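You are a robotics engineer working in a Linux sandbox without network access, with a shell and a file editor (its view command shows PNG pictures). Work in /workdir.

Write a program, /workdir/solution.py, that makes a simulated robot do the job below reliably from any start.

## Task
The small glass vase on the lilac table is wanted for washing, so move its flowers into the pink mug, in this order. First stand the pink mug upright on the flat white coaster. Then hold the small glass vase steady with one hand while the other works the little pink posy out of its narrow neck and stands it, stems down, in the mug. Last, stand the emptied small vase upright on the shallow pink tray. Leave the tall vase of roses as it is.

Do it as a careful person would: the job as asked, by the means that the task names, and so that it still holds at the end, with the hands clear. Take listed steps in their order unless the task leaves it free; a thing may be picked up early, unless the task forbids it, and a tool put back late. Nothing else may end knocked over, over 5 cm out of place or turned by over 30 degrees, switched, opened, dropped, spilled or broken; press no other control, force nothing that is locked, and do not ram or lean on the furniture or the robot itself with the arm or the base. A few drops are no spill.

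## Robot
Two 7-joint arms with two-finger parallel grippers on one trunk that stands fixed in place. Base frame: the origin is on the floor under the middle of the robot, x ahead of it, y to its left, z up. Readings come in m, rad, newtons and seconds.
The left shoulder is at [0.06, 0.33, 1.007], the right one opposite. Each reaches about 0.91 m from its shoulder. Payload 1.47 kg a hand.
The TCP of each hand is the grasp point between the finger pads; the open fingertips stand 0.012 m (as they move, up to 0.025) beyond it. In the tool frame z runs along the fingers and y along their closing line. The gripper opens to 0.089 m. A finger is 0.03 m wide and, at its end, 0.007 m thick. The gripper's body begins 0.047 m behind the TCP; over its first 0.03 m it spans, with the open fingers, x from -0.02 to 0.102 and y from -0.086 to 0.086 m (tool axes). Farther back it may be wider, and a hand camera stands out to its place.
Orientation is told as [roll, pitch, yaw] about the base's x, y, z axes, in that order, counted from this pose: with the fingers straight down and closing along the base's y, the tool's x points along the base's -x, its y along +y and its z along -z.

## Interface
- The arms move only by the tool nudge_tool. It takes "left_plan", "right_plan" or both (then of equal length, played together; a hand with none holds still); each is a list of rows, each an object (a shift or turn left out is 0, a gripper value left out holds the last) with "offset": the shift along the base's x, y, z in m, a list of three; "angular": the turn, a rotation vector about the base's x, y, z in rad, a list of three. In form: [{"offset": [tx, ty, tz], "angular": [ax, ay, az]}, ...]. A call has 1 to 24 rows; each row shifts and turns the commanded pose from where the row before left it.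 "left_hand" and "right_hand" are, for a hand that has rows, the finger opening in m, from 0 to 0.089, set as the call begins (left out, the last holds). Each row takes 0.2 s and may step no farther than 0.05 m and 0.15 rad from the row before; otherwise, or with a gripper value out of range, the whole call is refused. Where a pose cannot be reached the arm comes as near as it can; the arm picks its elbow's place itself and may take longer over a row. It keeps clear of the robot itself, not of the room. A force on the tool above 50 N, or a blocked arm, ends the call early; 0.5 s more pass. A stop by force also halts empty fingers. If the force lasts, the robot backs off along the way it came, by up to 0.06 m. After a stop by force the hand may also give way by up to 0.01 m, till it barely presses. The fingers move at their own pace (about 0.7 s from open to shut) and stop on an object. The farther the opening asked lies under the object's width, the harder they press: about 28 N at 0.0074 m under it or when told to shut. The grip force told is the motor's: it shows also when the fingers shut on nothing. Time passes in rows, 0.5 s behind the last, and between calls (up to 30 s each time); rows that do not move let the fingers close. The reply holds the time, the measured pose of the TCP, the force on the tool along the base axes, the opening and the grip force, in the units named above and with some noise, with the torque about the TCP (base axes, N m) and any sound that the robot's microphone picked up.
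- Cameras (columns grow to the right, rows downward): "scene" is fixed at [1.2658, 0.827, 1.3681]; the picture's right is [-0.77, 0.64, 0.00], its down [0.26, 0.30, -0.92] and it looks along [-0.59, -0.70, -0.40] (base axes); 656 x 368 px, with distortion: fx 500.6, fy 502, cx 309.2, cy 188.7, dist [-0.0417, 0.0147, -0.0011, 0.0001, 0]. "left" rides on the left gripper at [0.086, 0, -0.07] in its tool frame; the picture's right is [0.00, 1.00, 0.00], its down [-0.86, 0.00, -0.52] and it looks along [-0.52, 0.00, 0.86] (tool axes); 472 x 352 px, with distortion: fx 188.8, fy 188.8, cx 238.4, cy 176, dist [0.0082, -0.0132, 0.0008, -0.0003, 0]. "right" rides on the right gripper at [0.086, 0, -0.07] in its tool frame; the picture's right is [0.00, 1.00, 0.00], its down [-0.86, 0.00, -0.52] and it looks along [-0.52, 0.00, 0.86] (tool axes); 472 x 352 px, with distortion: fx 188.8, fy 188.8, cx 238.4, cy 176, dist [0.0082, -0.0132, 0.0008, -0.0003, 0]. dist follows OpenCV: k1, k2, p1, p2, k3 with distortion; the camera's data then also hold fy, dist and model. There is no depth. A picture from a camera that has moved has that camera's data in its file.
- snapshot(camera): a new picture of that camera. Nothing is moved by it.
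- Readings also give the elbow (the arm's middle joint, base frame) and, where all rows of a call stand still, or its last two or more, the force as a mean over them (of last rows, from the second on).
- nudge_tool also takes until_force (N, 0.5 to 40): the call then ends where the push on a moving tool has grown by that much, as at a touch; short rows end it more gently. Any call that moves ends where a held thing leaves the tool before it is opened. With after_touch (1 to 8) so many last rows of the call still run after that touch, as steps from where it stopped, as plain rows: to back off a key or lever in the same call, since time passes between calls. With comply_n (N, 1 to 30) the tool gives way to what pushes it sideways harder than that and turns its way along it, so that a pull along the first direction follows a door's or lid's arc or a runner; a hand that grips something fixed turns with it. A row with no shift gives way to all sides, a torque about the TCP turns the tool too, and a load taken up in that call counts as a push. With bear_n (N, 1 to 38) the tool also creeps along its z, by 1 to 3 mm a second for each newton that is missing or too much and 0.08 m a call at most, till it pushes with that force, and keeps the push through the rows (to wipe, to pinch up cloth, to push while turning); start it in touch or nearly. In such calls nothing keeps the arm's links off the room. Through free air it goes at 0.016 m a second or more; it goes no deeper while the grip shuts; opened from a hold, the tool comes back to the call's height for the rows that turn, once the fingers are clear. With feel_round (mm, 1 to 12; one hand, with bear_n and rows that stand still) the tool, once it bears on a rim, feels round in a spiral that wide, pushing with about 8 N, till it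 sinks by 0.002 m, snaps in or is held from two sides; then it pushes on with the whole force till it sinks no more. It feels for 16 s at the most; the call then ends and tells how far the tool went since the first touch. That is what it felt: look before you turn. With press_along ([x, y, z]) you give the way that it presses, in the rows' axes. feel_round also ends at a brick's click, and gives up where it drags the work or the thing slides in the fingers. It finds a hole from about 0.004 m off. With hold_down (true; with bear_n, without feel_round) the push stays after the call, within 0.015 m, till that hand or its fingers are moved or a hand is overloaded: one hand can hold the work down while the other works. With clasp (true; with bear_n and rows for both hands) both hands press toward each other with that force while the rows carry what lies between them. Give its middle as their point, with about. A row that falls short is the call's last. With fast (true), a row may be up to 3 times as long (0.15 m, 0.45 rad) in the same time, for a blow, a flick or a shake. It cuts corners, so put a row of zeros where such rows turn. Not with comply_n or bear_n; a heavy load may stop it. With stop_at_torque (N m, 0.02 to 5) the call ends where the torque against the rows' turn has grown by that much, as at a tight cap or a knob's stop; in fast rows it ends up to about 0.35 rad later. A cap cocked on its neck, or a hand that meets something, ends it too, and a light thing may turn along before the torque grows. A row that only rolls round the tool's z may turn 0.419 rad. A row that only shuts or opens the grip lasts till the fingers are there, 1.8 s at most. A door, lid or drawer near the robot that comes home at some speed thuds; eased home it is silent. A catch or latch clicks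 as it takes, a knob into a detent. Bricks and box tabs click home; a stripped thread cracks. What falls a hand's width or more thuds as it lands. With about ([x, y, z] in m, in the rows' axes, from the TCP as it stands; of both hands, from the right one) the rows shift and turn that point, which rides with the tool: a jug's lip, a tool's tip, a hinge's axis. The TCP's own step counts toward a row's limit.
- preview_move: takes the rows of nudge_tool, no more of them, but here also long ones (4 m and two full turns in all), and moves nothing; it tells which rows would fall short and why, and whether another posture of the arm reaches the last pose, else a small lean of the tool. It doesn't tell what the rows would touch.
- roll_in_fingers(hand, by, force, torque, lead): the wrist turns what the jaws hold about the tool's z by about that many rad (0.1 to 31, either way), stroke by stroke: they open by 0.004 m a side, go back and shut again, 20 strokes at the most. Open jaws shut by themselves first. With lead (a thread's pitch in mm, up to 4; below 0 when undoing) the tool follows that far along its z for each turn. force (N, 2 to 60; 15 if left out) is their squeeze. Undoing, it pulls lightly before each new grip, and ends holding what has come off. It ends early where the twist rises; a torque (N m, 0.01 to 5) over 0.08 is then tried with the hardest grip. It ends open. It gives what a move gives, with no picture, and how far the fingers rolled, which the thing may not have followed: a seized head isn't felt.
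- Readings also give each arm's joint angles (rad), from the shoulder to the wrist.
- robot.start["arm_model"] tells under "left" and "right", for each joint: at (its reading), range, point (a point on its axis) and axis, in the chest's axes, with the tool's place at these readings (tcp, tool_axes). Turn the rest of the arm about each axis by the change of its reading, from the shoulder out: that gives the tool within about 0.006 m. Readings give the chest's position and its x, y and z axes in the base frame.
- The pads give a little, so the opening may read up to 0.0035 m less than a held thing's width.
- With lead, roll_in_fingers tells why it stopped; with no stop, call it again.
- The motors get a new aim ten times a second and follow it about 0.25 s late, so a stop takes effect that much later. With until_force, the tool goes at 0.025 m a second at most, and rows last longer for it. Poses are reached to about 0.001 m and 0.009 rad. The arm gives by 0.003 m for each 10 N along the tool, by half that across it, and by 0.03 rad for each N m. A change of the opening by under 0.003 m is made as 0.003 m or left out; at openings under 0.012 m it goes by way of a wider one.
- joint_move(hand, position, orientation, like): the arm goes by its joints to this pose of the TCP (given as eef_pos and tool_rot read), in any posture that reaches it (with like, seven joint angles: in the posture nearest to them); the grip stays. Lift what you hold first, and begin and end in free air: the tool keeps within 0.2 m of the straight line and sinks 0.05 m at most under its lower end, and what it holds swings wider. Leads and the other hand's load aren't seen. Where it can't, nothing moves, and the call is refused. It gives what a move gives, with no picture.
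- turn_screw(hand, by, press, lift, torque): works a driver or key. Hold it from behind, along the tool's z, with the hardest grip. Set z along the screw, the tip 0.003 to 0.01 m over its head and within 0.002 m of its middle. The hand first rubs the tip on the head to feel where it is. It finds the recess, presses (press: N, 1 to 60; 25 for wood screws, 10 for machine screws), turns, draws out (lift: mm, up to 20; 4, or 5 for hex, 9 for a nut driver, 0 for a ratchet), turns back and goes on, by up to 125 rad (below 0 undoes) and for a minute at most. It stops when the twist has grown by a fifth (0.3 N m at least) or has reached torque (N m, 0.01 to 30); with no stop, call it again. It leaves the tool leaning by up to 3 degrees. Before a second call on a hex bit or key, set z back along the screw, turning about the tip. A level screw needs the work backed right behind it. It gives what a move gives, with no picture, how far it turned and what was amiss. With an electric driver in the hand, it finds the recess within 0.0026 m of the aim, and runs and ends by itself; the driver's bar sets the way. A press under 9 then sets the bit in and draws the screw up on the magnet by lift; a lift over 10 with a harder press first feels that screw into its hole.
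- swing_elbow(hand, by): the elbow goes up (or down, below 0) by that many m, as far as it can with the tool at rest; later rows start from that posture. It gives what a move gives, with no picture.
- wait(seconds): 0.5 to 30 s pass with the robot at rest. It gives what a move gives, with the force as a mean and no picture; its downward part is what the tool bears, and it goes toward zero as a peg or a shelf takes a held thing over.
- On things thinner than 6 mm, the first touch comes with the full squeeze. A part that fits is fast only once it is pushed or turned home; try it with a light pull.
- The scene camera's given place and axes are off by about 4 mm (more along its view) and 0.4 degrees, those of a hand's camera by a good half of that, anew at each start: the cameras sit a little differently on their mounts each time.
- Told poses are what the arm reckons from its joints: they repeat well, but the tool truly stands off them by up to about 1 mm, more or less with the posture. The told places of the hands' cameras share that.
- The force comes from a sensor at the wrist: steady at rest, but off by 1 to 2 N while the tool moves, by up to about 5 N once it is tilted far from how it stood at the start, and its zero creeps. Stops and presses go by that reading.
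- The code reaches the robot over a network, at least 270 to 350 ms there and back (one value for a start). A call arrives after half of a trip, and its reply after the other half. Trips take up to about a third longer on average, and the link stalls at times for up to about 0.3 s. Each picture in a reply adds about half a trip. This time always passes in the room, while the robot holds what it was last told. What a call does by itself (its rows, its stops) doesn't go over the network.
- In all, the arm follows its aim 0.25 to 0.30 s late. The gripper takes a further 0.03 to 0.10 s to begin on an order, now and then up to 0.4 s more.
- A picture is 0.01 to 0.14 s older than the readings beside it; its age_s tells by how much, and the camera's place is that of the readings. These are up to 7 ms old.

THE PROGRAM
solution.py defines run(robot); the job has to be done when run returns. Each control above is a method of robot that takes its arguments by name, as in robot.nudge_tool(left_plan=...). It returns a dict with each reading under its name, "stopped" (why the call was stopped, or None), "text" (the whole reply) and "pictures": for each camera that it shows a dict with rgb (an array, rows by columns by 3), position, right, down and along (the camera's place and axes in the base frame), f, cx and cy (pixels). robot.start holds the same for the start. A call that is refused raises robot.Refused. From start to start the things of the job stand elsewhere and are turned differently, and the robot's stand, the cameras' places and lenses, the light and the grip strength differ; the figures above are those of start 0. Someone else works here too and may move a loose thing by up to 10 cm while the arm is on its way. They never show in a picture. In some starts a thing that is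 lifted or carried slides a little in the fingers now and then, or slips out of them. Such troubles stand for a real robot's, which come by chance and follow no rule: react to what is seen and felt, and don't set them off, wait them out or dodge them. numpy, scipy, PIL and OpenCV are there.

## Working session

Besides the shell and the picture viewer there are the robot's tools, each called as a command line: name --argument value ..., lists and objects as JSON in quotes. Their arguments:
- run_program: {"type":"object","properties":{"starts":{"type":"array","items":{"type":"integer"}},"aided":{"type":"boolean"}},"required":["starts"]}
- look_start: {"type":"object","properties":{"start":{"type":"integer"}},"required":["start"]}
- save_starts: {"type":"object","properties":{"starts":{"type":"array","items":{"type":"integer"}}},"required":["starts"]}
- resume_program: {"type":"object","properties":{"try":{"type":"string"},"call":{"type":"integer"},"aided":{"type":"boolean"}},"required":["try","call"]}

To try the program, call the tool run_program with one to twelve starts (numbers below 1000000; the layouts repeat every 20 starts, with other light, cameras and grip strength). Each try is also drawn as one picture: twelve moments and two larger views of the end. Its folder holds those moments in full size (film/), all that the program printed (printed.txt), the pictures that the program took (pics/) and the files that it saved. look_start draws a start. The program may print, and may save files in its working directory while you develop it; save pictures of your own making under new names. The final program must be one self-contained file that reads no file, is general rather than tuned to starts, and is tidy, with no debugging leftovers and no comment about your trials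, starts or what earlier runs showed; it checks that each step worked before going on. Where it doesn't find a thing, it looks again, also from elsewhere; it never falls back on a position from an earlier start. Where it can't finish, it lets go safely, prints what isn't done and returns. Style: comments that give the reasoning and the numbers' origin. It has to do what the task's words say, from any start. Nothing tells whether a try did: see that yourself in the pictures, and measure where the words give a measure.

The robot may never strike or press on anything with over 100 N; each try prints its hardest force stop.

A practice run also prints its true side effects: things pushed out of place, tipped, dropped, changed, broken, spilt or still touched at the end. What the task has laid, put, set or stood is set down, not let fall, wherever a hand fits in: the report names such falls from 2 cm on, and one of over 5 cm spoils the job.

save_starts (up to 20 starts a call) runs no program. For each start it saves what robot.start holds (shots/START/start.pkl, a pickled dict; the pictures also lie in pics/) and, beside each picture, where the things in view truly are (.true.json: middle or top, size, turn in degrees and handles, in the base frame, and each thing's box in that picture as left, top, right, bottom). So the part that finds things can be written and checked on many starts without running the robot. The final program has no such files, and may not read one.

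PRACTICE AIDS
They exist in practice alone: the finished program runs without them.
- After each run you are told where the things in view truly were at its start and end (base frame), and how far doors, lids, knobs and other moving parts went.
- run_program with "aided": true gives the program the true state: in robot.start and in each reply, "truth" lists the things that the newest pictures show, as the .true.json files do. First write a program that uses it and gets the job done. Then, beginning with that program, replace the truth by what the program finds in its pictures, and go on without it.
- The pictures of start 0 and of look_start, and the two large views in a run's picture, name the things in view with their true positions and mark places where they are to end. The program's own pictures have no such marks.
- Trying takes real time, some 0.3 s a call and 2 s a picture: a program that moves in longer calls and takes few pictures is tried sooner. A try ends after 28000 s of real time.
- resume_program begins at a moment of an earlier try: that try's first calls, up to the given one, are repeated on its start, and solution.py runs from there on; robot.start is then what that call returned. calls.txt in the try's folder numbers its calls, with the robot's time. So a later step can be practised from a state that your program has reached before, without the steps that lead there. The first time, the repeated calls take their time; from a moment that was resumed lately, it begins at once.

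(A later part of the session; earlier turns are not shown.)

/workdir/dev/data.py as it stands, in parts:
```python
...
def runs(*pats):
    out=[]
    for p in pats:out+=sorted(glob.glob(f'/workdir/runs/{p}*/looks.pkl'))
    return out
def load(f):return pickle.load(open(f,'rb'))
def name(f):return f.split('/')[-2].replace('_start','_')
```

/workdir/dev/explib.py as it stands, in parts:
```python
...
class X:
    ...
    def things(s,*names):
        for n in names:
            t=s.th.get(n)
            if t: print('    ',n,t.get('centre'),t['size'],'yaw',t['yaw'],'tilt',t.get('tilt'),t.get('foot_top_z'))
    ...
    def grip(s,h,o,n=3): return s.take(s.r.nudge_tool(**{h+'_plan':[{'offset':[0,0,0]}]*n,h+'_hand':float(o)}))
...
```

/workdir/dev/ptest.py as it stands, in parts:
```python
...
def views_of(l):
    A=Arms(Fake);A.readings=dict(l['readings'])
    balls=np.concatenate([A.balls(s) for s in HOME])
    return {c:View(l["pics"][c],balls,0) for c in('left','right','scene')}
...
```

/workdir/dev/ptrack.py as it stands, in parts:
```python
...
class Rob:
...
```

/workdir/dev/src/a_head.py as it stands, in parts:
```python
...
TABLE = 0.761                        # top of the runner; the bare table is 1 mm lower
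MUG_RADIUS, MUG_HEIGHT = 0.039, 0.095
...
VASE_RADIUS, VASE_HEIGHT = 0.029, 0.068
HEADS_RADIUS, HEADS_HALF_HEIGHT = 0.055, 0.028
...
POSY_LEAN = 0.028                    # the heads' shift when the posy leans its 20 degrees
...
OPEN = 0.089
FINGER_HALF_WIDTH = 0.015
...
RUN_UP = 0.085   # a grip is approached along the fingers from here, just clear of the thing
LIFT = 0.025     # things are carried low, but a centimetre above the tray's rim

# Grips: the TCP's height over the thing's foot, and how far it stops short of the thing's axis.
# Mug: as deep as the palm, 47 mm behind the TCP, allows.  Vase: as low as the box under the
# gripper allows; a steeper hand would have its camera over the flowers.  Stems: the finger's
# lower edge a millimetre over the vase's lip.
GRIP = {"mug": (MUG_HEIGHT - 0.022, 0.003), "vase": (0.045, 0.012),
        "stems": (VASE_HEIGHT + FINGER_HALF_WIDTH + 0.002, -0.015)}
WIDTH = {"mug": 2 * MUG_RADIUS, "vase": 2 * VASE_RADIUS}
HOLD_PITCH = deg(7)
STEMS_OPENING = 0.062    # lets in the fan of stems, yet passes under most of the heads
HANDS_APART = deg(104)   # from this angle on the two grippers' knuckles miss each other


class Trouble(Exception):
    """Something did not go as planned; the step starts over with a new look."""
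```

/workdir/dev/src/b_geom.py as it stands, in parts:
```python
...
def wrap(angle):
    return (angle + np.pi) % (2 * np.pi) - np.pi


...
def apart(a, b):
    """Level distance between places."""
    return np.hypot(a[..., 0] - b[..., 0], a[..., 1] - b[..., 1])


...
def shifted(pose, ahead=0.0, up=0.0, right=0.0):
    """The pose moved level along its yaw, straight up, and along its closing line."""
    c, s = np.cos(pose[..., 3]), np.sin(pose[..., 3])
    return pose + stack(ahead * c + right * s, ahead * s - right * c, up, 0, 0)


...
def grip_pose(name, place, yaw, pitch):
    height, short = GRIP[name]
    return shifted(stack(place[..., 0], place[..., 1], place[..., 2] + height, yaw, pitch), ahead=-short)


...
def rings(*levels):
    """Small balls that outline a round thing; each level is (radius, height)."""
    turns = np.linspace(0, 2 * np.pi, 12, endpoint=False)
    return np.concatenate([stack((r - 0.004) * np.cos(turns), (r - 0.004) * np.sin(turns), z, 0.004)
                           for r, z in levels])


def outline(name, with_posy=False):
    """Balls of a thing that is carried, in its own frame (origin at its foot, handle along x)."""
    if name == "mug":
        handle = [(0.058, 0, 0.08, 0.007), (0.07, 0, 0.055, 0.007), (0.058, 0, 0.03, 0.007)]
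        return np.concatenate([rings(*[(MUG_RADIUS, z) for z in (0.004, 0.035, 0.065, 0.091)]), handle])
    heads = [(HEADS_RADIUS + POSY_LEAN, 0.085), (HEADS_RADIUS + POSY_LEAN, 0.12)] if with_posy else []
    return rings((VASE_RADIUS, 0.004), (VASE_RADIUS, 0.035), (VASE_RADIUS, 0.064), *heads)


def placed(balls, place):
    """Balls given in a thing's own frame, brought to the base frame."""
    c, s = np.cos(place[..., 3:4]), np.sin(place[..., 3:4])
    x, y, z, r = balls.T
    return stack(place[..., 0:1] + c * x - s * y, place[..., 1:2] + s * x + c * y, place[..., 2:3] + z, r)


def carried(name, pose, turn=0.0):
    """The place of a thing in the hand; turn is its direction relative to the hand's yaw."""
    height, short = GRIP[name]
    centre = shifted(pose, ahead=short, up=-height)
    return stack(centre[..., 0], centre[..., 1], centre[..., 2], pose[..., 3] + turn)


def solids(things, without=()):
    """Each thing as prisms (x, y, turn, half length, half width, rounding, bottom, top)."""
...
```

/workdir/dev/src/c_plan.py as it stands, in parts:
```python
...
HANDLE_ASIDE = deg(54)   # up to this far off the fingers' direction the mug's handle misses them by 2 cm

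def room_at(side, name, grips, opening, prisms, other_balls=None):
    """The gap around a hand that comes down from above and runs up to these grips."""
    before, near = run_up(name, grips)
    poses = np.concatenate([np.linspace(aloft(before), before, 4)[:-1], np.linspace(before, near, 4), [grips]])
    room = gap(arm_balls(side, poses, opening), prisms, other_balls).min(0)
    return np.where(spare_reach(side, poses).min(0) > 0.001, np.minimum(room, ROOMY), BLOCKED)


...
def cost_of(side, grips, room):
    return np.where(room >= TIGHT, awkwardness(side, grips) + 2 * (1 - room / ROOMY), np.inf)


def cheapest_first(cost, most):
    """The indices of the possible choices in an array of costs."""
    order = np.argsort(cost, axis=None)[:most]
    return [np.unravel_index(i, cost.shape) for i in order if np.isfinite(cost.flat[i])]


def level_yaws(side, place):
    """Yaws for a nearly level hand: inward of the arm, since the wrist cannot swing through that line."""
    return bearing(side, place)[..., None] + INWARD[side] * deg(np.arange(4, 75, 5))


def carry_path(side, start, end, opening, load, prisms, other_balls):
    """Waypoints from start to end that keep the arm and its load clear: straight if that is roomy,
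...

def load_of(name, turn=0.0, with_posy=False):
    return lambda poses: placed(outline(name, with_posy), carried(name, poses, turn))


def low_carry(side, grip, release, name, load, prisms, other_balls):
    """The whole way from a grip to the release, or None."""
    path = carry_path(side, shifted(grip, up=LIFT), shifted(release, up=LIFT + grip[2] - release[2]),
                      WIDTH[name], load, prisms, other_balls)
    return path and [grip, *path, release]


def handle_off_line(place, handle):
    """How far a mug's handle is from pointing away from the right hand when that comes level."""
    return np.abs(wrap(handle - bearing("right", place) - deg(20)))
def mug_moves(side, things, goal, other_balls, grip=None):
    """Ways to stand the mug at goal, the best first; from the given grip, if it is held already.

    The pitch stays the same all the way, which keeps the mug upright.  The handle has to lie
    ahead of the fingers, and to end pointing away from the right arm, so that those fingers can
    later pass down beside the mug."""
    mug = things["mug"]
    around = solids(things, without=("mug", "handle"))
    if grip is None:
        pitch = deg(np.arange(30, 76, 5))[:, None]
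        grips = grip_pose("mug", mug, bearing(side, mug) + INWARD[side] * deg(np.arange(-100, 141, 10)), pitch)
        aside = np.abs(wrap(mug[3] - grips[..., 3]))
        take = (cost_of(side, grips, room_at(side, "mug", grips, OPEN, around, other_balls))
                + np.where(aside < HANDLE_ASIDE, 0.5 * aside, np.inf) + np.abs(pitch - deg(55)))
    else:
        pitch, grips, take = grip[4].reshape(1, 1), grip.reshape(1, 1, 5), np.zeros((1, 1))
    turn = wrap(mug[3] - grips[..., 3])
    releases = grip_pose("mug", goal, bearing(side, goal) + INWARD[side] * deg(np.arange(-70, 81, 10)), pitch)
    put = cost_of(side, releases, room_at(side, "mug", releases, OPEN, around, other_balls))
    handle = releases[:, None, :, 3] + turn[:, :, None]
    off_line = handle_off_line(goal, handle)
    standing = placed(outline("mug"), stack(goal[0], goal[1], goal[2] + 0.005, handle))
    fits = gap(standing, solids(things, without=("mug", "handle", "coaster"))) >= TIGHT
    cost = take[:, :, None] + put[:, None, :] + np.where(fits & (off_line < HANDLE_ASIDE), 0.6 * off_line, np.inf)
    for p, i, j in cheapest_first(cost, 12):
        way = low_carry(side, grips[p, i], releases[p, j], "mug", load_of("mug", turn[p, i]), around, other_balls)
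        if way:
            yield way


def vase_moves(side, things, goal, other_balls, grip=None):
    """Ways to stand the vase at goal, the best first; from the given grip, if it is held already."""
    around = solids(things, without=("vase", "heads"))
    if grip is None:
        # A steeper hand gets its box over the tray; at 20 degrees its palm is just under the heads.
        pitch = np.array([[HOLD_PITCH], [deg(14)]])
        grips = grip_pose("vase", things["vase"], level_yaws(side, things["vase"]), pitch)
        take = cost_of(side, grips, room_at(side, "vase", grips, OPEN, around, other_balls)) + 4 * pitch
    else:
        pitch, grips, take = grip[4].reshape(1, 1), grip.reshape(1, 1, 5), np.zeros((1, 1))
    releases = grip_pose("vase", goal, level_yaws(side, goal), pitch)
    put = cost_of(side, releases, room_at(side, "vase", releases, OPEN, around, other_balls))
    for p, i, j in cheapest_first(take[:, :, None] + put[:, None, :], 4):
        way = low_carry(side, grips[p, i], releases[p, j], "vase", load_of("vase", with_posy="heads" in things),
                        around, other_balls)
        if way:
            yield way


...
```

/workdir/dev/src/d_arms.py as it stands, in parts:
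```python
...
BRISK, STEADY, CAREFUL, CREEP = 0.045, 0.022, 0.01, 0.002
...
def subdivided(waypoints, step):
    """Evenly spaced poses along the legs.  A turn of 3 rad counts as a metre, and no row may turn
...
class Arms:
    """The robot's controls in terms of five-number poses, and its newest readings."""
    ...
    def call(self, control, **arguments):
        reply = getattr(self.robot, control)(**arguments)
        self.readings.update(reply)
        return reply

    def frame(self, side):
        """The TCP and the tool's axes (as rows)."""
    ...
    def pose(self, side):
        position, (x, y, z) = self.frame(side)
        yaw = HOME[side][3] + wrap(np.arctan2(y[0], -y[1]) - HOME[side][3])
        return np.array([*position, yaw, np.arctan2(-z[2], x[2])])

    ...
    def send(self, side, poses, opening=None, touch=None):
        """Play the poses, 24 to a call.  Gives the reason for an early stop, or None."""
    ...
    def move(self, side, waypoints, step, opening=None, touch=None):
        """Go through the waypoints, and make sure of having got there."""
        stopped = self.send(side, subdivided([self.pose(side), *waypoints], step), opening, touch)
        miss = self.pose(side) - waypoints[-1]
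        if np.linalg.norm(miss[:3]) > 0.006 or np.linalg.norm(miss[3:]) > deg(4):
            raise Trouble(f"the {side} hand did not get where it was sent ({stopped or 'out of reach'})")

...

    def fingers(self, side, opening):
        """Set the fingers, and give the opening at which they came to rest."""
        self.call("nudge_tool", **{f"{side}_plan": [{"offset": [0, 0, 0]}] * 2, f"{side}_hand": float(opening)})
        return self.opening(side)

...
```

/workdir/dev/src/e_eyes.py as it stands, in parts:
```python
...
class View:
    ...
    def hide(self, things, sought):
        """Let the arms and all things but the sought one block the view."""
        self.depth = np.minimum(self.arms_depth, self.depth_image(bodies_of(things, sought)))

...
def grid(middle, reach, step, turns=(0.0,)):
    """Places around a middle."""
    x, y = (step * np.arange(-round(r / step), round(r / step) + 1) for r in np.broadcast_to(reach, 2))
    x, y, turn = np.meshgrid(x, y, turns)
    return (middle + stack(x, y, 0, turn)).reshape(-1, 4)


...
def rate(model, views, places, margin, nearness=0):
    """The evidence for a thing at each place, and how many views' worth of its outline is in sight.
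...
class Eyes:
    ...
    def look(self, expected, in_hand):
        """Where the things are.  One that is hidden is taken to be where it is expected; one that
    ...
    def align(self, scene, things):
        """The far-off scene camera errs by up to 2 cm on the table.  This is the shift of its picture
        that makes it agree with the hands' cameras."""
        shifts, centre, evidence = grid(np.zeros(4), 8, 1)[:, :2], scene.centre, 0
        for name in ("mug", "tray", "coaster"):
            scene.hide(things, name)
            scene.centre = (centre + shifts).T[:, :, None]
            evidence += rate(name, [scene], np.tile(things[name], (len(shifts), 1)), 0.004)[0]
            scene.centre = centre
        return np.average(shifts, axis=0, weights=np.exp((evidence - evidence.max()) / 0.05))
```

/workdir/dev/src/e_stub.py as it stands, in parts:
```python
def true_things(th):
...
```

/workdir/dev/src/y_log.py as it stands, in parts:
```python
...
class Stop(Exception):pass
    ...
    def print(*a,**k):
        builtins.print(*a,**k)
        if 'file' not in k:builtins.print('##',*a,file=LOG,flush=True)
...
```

View /tmp/a.png

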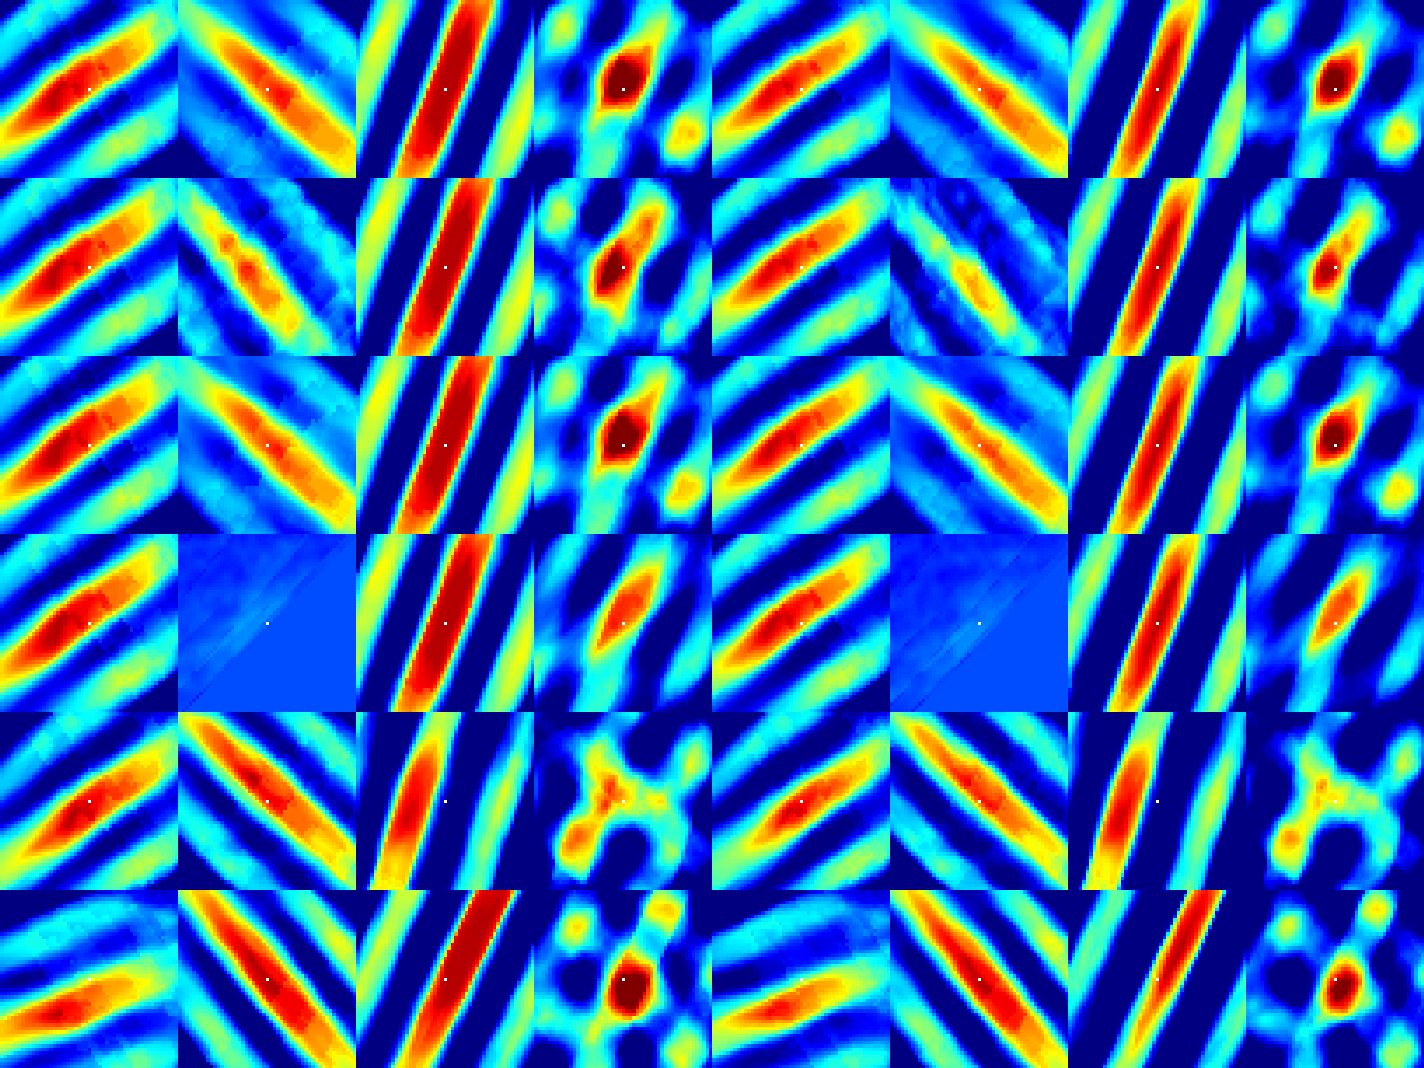

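```bash
cd /workdir/dev; export OMP_NUM_THREADS=1 OPENBLAS_NUM_THREADS=1; cat > palign.py <<'E'
from ptrack import *
def al(scene,things,names):
    shifts,centre,out=grid(np.zeros(4),10,1)[:,:2],scene.centre,[]
    for n in names:
        scene.hide(things,n);scene.centre=(centre+shifts).T[:,:,None]
        out.append(rate('vase with stems' if n=='vase' else n,[scene],np.tile(things[n],(len(shifts),1)),0.004)[0]);scene.centre=centre
    f=lambda e:np.average(shifts,axis=0,weights=np.exp((e-e.max())/0.05)).round(1)
    return [f(e) for e in out],f(sum(out))
def one(fn):
    R=Rob();A=Arms(R);E=Eyes(A);l=load(fn)[0];R.l=l;A.readings=dict(l['readings']);T=true_things(l['truth']);E.note={}
    th=E.look({},set());V=views_of(l)['scene']
    per,tot=al(V,T,('mug','tray','coaster','vase'))
    per2,tot2=al(V,th,('mug','tray','coaster','vase'))
    return '%s est %s with vase %s | true %s per %s'%(name(fn),E.shifts['scene'].round(1),tot2,tot,' '.join(map(str,per)))
from multiprocessing import Pool
cv2.setNumThreads(1)
print('\n'.join(Pool(2).map(one,runs('023','025','026'))))
E
python3 palign.py
```

```text
023_20 est [-1.1 -6.2] with vase [-0.3 -6.1] | true [ 1.2 -6.5] per [ 1.  -6.9] [ 4.2 -3.2] [ 1.  -5.9] [ 1.9 -4.2]
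023_22 est [0.2 1.1] with vase [0.9 1.1] | true [1.9 1.7] per [ 1.6 -0.1] [4.9 2.9] [2.  1.6] [1.5 1.2]
023_23 est [-1.6 -2. ] with vase [ 0.2 -1.6] | true [-0.5 -4. ] per [-0.5 -4.2] [1.8 0.5] [-0.2 -3.5] [-0.2 -3.4]
023_30 est [1.2 0.3] with vase [0.9 0.3] | true [-0.   0.3] per [ 0.5 -0.1] [-0.3  0.2] [-1.4  0.7] [-0.9  1. ]
023_34 est [-1.1 -0.9] with vase [-1.  -0.9] | true [-3.  -1.6] per [-2.6 -1.8] [0.7 1.8] [-4.  -0.7] [-3. -1.]
025_21 est [1.7 0.9] with vase [1.4 0.9] | true [2.1 1.5] per [1.9 0.2] [4.2 3.4] [1.7 2. ] [2.3 1.6]
025_25 est [-2.4 -3. ] with vase [-2.5 -2.7] | true [-2.4 -2.2] per [-2.1 -4.8] [ 0.2 -1.5] [-2.3 -2.8] [-2.7 -1.2]
025_26 est [ 0.7 -0.9] with vase [ 0.5 -1. ] | true [ 1.9 -1.5] per [ 1.5 -2.6] [2.5 2.2] [ 1.8 -0.2] [ 1.9 -1. ]
025_27 est [ 2.1 -3.7] with vase [ 2.  -3.7] | true [ 2.9 -3.1] per [ 2.7 -4.1] [ 2.9 -1.4] [ 3.  -2.6] [ 3.  -2.5]
025_28 est [ 0.7 -5. ] with vase [ 0.5 -5. ] | true [-0. -4.] per [ 0.7 -4.8] [ 2.4 -5. ] [-1.  -3.7] [-1.5 -2.6]
025_29 est [-2.5 -4.8] with vase [-1.8 -4.8] | true [-2.3 -5.3] per [-1.7 -5.7] [-3.2 -1.1] [-2.4 -5.2] [-2.2 -4.5]
025_32 est [-1.7 -4. ] with vase [-1.3 -4. ] | true [-0.1 -3.4] per [ 0.1 -3.8] [-2.4 -6.9] [ 0.7 -2.8] [ 0.4 -3.3]
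025_33 est [ 6.3 -3.1] with vase [ 7.5 -2.7] | true [ 7.  -2.9] per [ 5.5 -5.5] [ 7.3 -6.7] [ 7.2 -1.7] [ 8.3 -1.6]
025_36 est [ 6.3 -3. ] with vase [ 5. -3.] | true [ 5.9 -3. ] per [ 5.7 -3. ] [ 6.7 -2.6] [ 5.1 -2.1] [ 5.5 -2.1]
025_38 est [ 2.1 -3. ] with vase [ 2.2 -3. ] | true [ 3.1 -1.9] per [ 2.8 -3.4] [ 6.2 -0.3] [ 3.6 -1.6] [ 3.4 -2.2]
025_40 est [-0.1 -2.2] with vase [-0.1 -2.2] | true [-0.1 -3.3] per [-0.2 -4.2] [ 1.8 -4.7] [-0.6 -3.1] [-0.6 -3. ]
025_43 est [-4.5  1.2] with vase [0.6 2.1] | true [-0.8  1.5] per [-1.1 -1.1] [4.1 2.4] [-0.   1.4] [-0.1  0.3]
026_26 est [ 1.1 -0.9] with vase [ 0.8 -0.9] | true [ 1.9 -1.5] per [ 1.5 -2.6] [2.5 2.2] [ 1.8 -0.2] [ 1.9 -1. ]
026_29 est [-2.4 -4.8] with vase [-1.8 -4.8] | true [-2.3 -5.3] per [-1.7 -5.7] [-3.2 -1.1] [-2.4 -5.2] [-2.2 -4.5]
026_32 est [-1.7 -4. ] with vase [-1.4 -4. ] | true [-0.1 -3.4] per [ 0.1 -3.8] [-2.4 -6.9] [ 0.7 -2.8] [ 0.4 -3.3]
026_38 est [ 2.1 -3. ] with vase [ 2.2 -3. ] | true [ 3.1 -1.9] per [ 2.8 -3.4] [ 6.2 -0.3] [ 3.6 -1.6] [ 3.4 -2.2]
026_40 est [-0.1 -2.2] with vase [-0.2 -2.2] | true [-0.1 -3.3] per [-0.2 -4.2] [ 1.8 -4.7] [-0.6 -3.1] [-0.6 -3. ]
026_43 est [-4.5  1.2] with vase [0.7 2. ] | true [-0.8  1.5] per [-1.1 -1.1] [4.1 2.4] [-0.   1.4] [-0.1  0.3]
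```

```bash
cd /workdir/dev; cp -r src src_bak1; python3 - <<'E'
import re
def sub(fn,a,b,n=1):
    s=open('src/'+fn).read();assert s.count(a)>=1,(fn,a);open('src/'+fn,'w').write(s.replace(a,b) if n==0 else s.replace(a,b,n))
# ---- head
sub('a_head.py','''LIFT = 0.025     # things are carried low, but a centimetre above the tray's rim

# Grips: the TCP's height over the thing's foot, and how far it stops short of the thing's axis.
# Mug: as deep as the palm, 47 mm behind the TCP, allows.  Vase: as low as the box under the
# gripper allows; a steeper hand would have its camera over the flowers.  Stems: the finger's
# lower edge a millimetre over the vase's lip.
GRIP = {"mug": (MUG_HEIGHT - 0.022, 0.003), "vase": (0.045, 0.012),
        "stems": (VASE_HEIGHT + FINGER_HALF_WIDTH + 0.002, -0.015)}
WIDTH = {"mug": 2 * MUG_RADIUS, "vase": 2 * VASE_RADIUS}
''','''
# Grips: the TCP's height over the thing's foot, and how far it stops short of the thing's axis.
GRIP = {
    "mug": (MUG_HEIGHT - 0.014, 0.003),    # from above, with just the pads under the rim
    "wall": (0.06, 0.008),                 # the mug from the side, under its flowers
    "vase": (0.045, 0.012),                # as low as the box under the gripper allows
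    # The finger's lower edge just over the vase's lip, and the fingers' ends beyond the stems.
    "stems": (VASE_HEIGHT + FINGER_HALF_WIDTH + 0.002, -0.015)}
THING = {"mug": "mug", "wall": "mug", "vase": "vase", "stems": "vase"}    # what each grip is aimed at
WIDTH = {"mug": 2 * MUG_RADIUS, "wall": 2 * MUG_RADIUS, "vase": 2 * VASE_RADIUS}
# An empty thing is lifted a centimetre higher than it can slide in the fingers.  If it slips, it
# leaves them, which stops the arm at once, and is not dragged into other things unnoticed.  With
# flowers in it, it could topple in that fall, so it stays low and goes around everything.
LIFT = {"mug": 0.038, "vase": 0.036, "with posy": 0.015}
''')
# ---- geometry
sub('b_geom.py','''    heads = [(HEADS_RADIUS + POSY_LEAN, 0.085), (HEADS_RADIUS + POSY_LEAN, 0.12)] if with_posy else []
    return rings((VASE_RADIUS, 0.004), (VASE_RADIUS, 0.035), (VASE_RADIUS, 0.064), *heads)
''','''    heads = [(HEADS_RADIUS + POSY_LEAN, 0.085), (HEADS_RADIUS + POSY_LEAN, 0.12)] if with_posy else []
    return rings((VASE_RADIUS, 0.004), (VASE_RADIUS, 0.035), (VASE_RADIUS, 0.064), *heads)


def posy_holder(things):
    """The name of what the flowers stand in, or None."""
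    name = min(("vase", "mug"), key=lambda name: apart(things["heads"], things[name]))
    standing = things["heads"][2] > TABLE + MUG_HEIGHT
    return name if standing and apart(things["heads"], things[name]) < HEADS_RADIUS else None
''')
# ---- planning
sub('c_plan.py','''def load_of(name, turn=0.0, with_posy=False):
    return lambda poses: placed(outline(name, with_posy), carried(name, poses, turn))


def low_carry(side, grip, release, name, load, prisms, other_balls):
    """The whole way from a grip to the release, or None."""
    path = carry_path(side, shifted(grip, up=LIFT), shifted(release, up=LIFT + grip[2] - release[2]),
                      WIDTH[name], load, prisms, other_balls)
    return path and [grip, *path, release]
''','''def load_of(name, turn=0.0, with_posy=False):
    """With the posy in it, the vase is reckoned to have slid down to 3 mm over the table."""
    sag = with_posy * (LIFT["with posy"] - 0.003)
    return lambda poses: placed(outline(name, with_posy), carried(name, shifted(poses, up=-sag), turn))


def low_carry(side, grip, release, name, load, lift, prisms, other_balls):
    """The whole way from a grip, or from above it if the thing is in the air, to the release; or None."""
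    height = TABLE + GRIP[name][0] + lift
    path = carry_path(side, shifted(grip, up=height - grip[2]), shifted(release, up=height - release[2]),
                      WIDTH[name], load, prisms, other_balls)
    return path and [grip, *path, release]
''')
sub('c_plan.py','''        way = low_carry(side, grips[p, i], releases[p, j], "mug", load_of("mug", turn[p, i]), around, other_balls)
''','''        way = low_carry(side, grips[p, i], releases[p, j], "mug", load_of("mug", turn[p, i]), LIFT["mug"],
                        around, other_balls)
''')
sub('c_plan.py','''    around = solids(things, without=("vase", "heads"))
    if grip is None:
        # A steeper''','''    with_posy = posy_holder(things) == "vase"
    around = surroundings(things, "vase")
    if grip is None:
        # A steeper''')
sub('c_plan.py','''        way = low_carry(side, grips[p, i], releases[p, j], "vase", load_of("vase", with_posy="heads" in things),
                        around, other_balls)
        if way:
            yield way
''','''        way = low_carry(side, grips[p, i], releases[p, j], "vase", load_of("vase", with_posy=with_posy),
                        LIFT["with posy" if with_posy else "vase"], around, other_balls)
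        if way:
            yield way


def wall_moves(side, things, goal, other_balls, grip=None):
    """Ways to shift the mug straight to goal while the posy stands in it, the best first."""
    mug, around = things["mug"], surroundings(things, "mug")
    grips = grip_pose("wall", mug, level_yaws(side, mug), 0.0) if grip is None else grip[None]
    releases = grip_pose("wall", goal, grips[:, 3], 0.0)
    aside = np.abs(wrap(mug[3] - grips[:, 3]))
    room = np.minimum(*(room_at(side, "wall", poses, OPEN, around, other_balls) for poses in (grips, releases)))
    for (i,) in cheapest_first(cost_of(side, grips, room) + np.where(aside < 1.3 * HANDLE_ASIDE, aside, np.inf), 4):
        height = TABLE + GRIP["wall"][0] + LIFT["with posy"]
        yield [grips[i], shifted(grips[i], up=height - grips[i, 2]),
               shifted(releases[i], up=height - releases[i, 2]), releases[i]]
''')
sub('c_plan.py','''def room_at(side''','''def surroundings(things, name):
    """The solids of all that does not belong to the mug, or to the vase."""
    own = [name] + ["handle"] * (name == "mug") + ["heads"] * ("heads" in things and posy_holder(things) == name)
    return solids(things, without=own)


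def room_at(side''')
sub('c_plan.py','''    around = solids(things, without=("mug", "handle"))
''','''    around = surroundings(things, "mug")
''')
sub('d_arms.py','''        reply = getattr(self.robot, control)(**arguments)
''','''        try:
            reply = getattr(self.robot, control)(**arguments)
        except self.robot.Refused as refusal:
            raise Trouble(f"the robot refused a move ({refusal})") from None
''')
sub('d_arms.py','''    def fingers(self''','''    def straddle(self, side, waypoints):
        """Bring the open fingers along both sides of the mug, where they have 5 mm to spare.  If one
        lands on it, go back and try that much farther to either side."""
        start = self.pose(side)
        for aside in (0.0, 0.005, -0.005):
            poses = [shifted(pose, right=aside) for pose in (start, *waypoints)]
            if not self.send(side, subdivided([self.pose(side), *poses][aside == 0:], CAREFUL), touch=5.0):
                return poses[-1]
            self.move(side, [start], CAREFUL)
        return None

    def fingers(self''')
sub('e_eyes.py','''        for name in ("mug", "tray", "coaster"):
            scene.hide(things, name)
            scene.centre = (centre + shifts).T[:, :, None]
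            evidence += rate(name, [scene]''','''        for name in ("mug", "vase", "coaster"):
            scene.hide(things, name)
            scene.centre = (centre + shifts).T[:, :, None]
            evidence += rate(model_of(name, things), [scene]''')
E
grep -n "with_stems\|posy_is_in_vase" src/*.py; grep -l . ../runs/*/looks.pkl | wc -l; for f in ../runs/0{1,2}*/log.txt; do grep -H "^END" $f | awk '$9>40'; done 2>/dev/null | cut -c1-160
```

```text
src/e_eyes.py:228:def posy_is_in_vase(things):
src/e_eyes.py:254:                place = self.find(name, views, things, "heads" not in in_hand and posy_is_in_vase(things))
src/e_eyes.py:262:    def find(self, name, views, things, with_stems):
src/e_eyes.py:267:        if name == "vase" and with_stems:
60
../runs/015_start9/log.txt:END coaster drift 25 mug-coa 11 posy tilt 47 posy-mug 22 vase-tray 1 vase tilt 1
../runs/023_start23/log.txt:END coaster drift 1 mug-coa 7 posy tilt 165 posy-mug 155 vase-tray 207 vase tilt 0
../runs/023_start30/log.txt:END coaster drift 18 mug-coa 7 posy tilt 46 posy-mug 20 vase-tray 1 vase tilt 1
```

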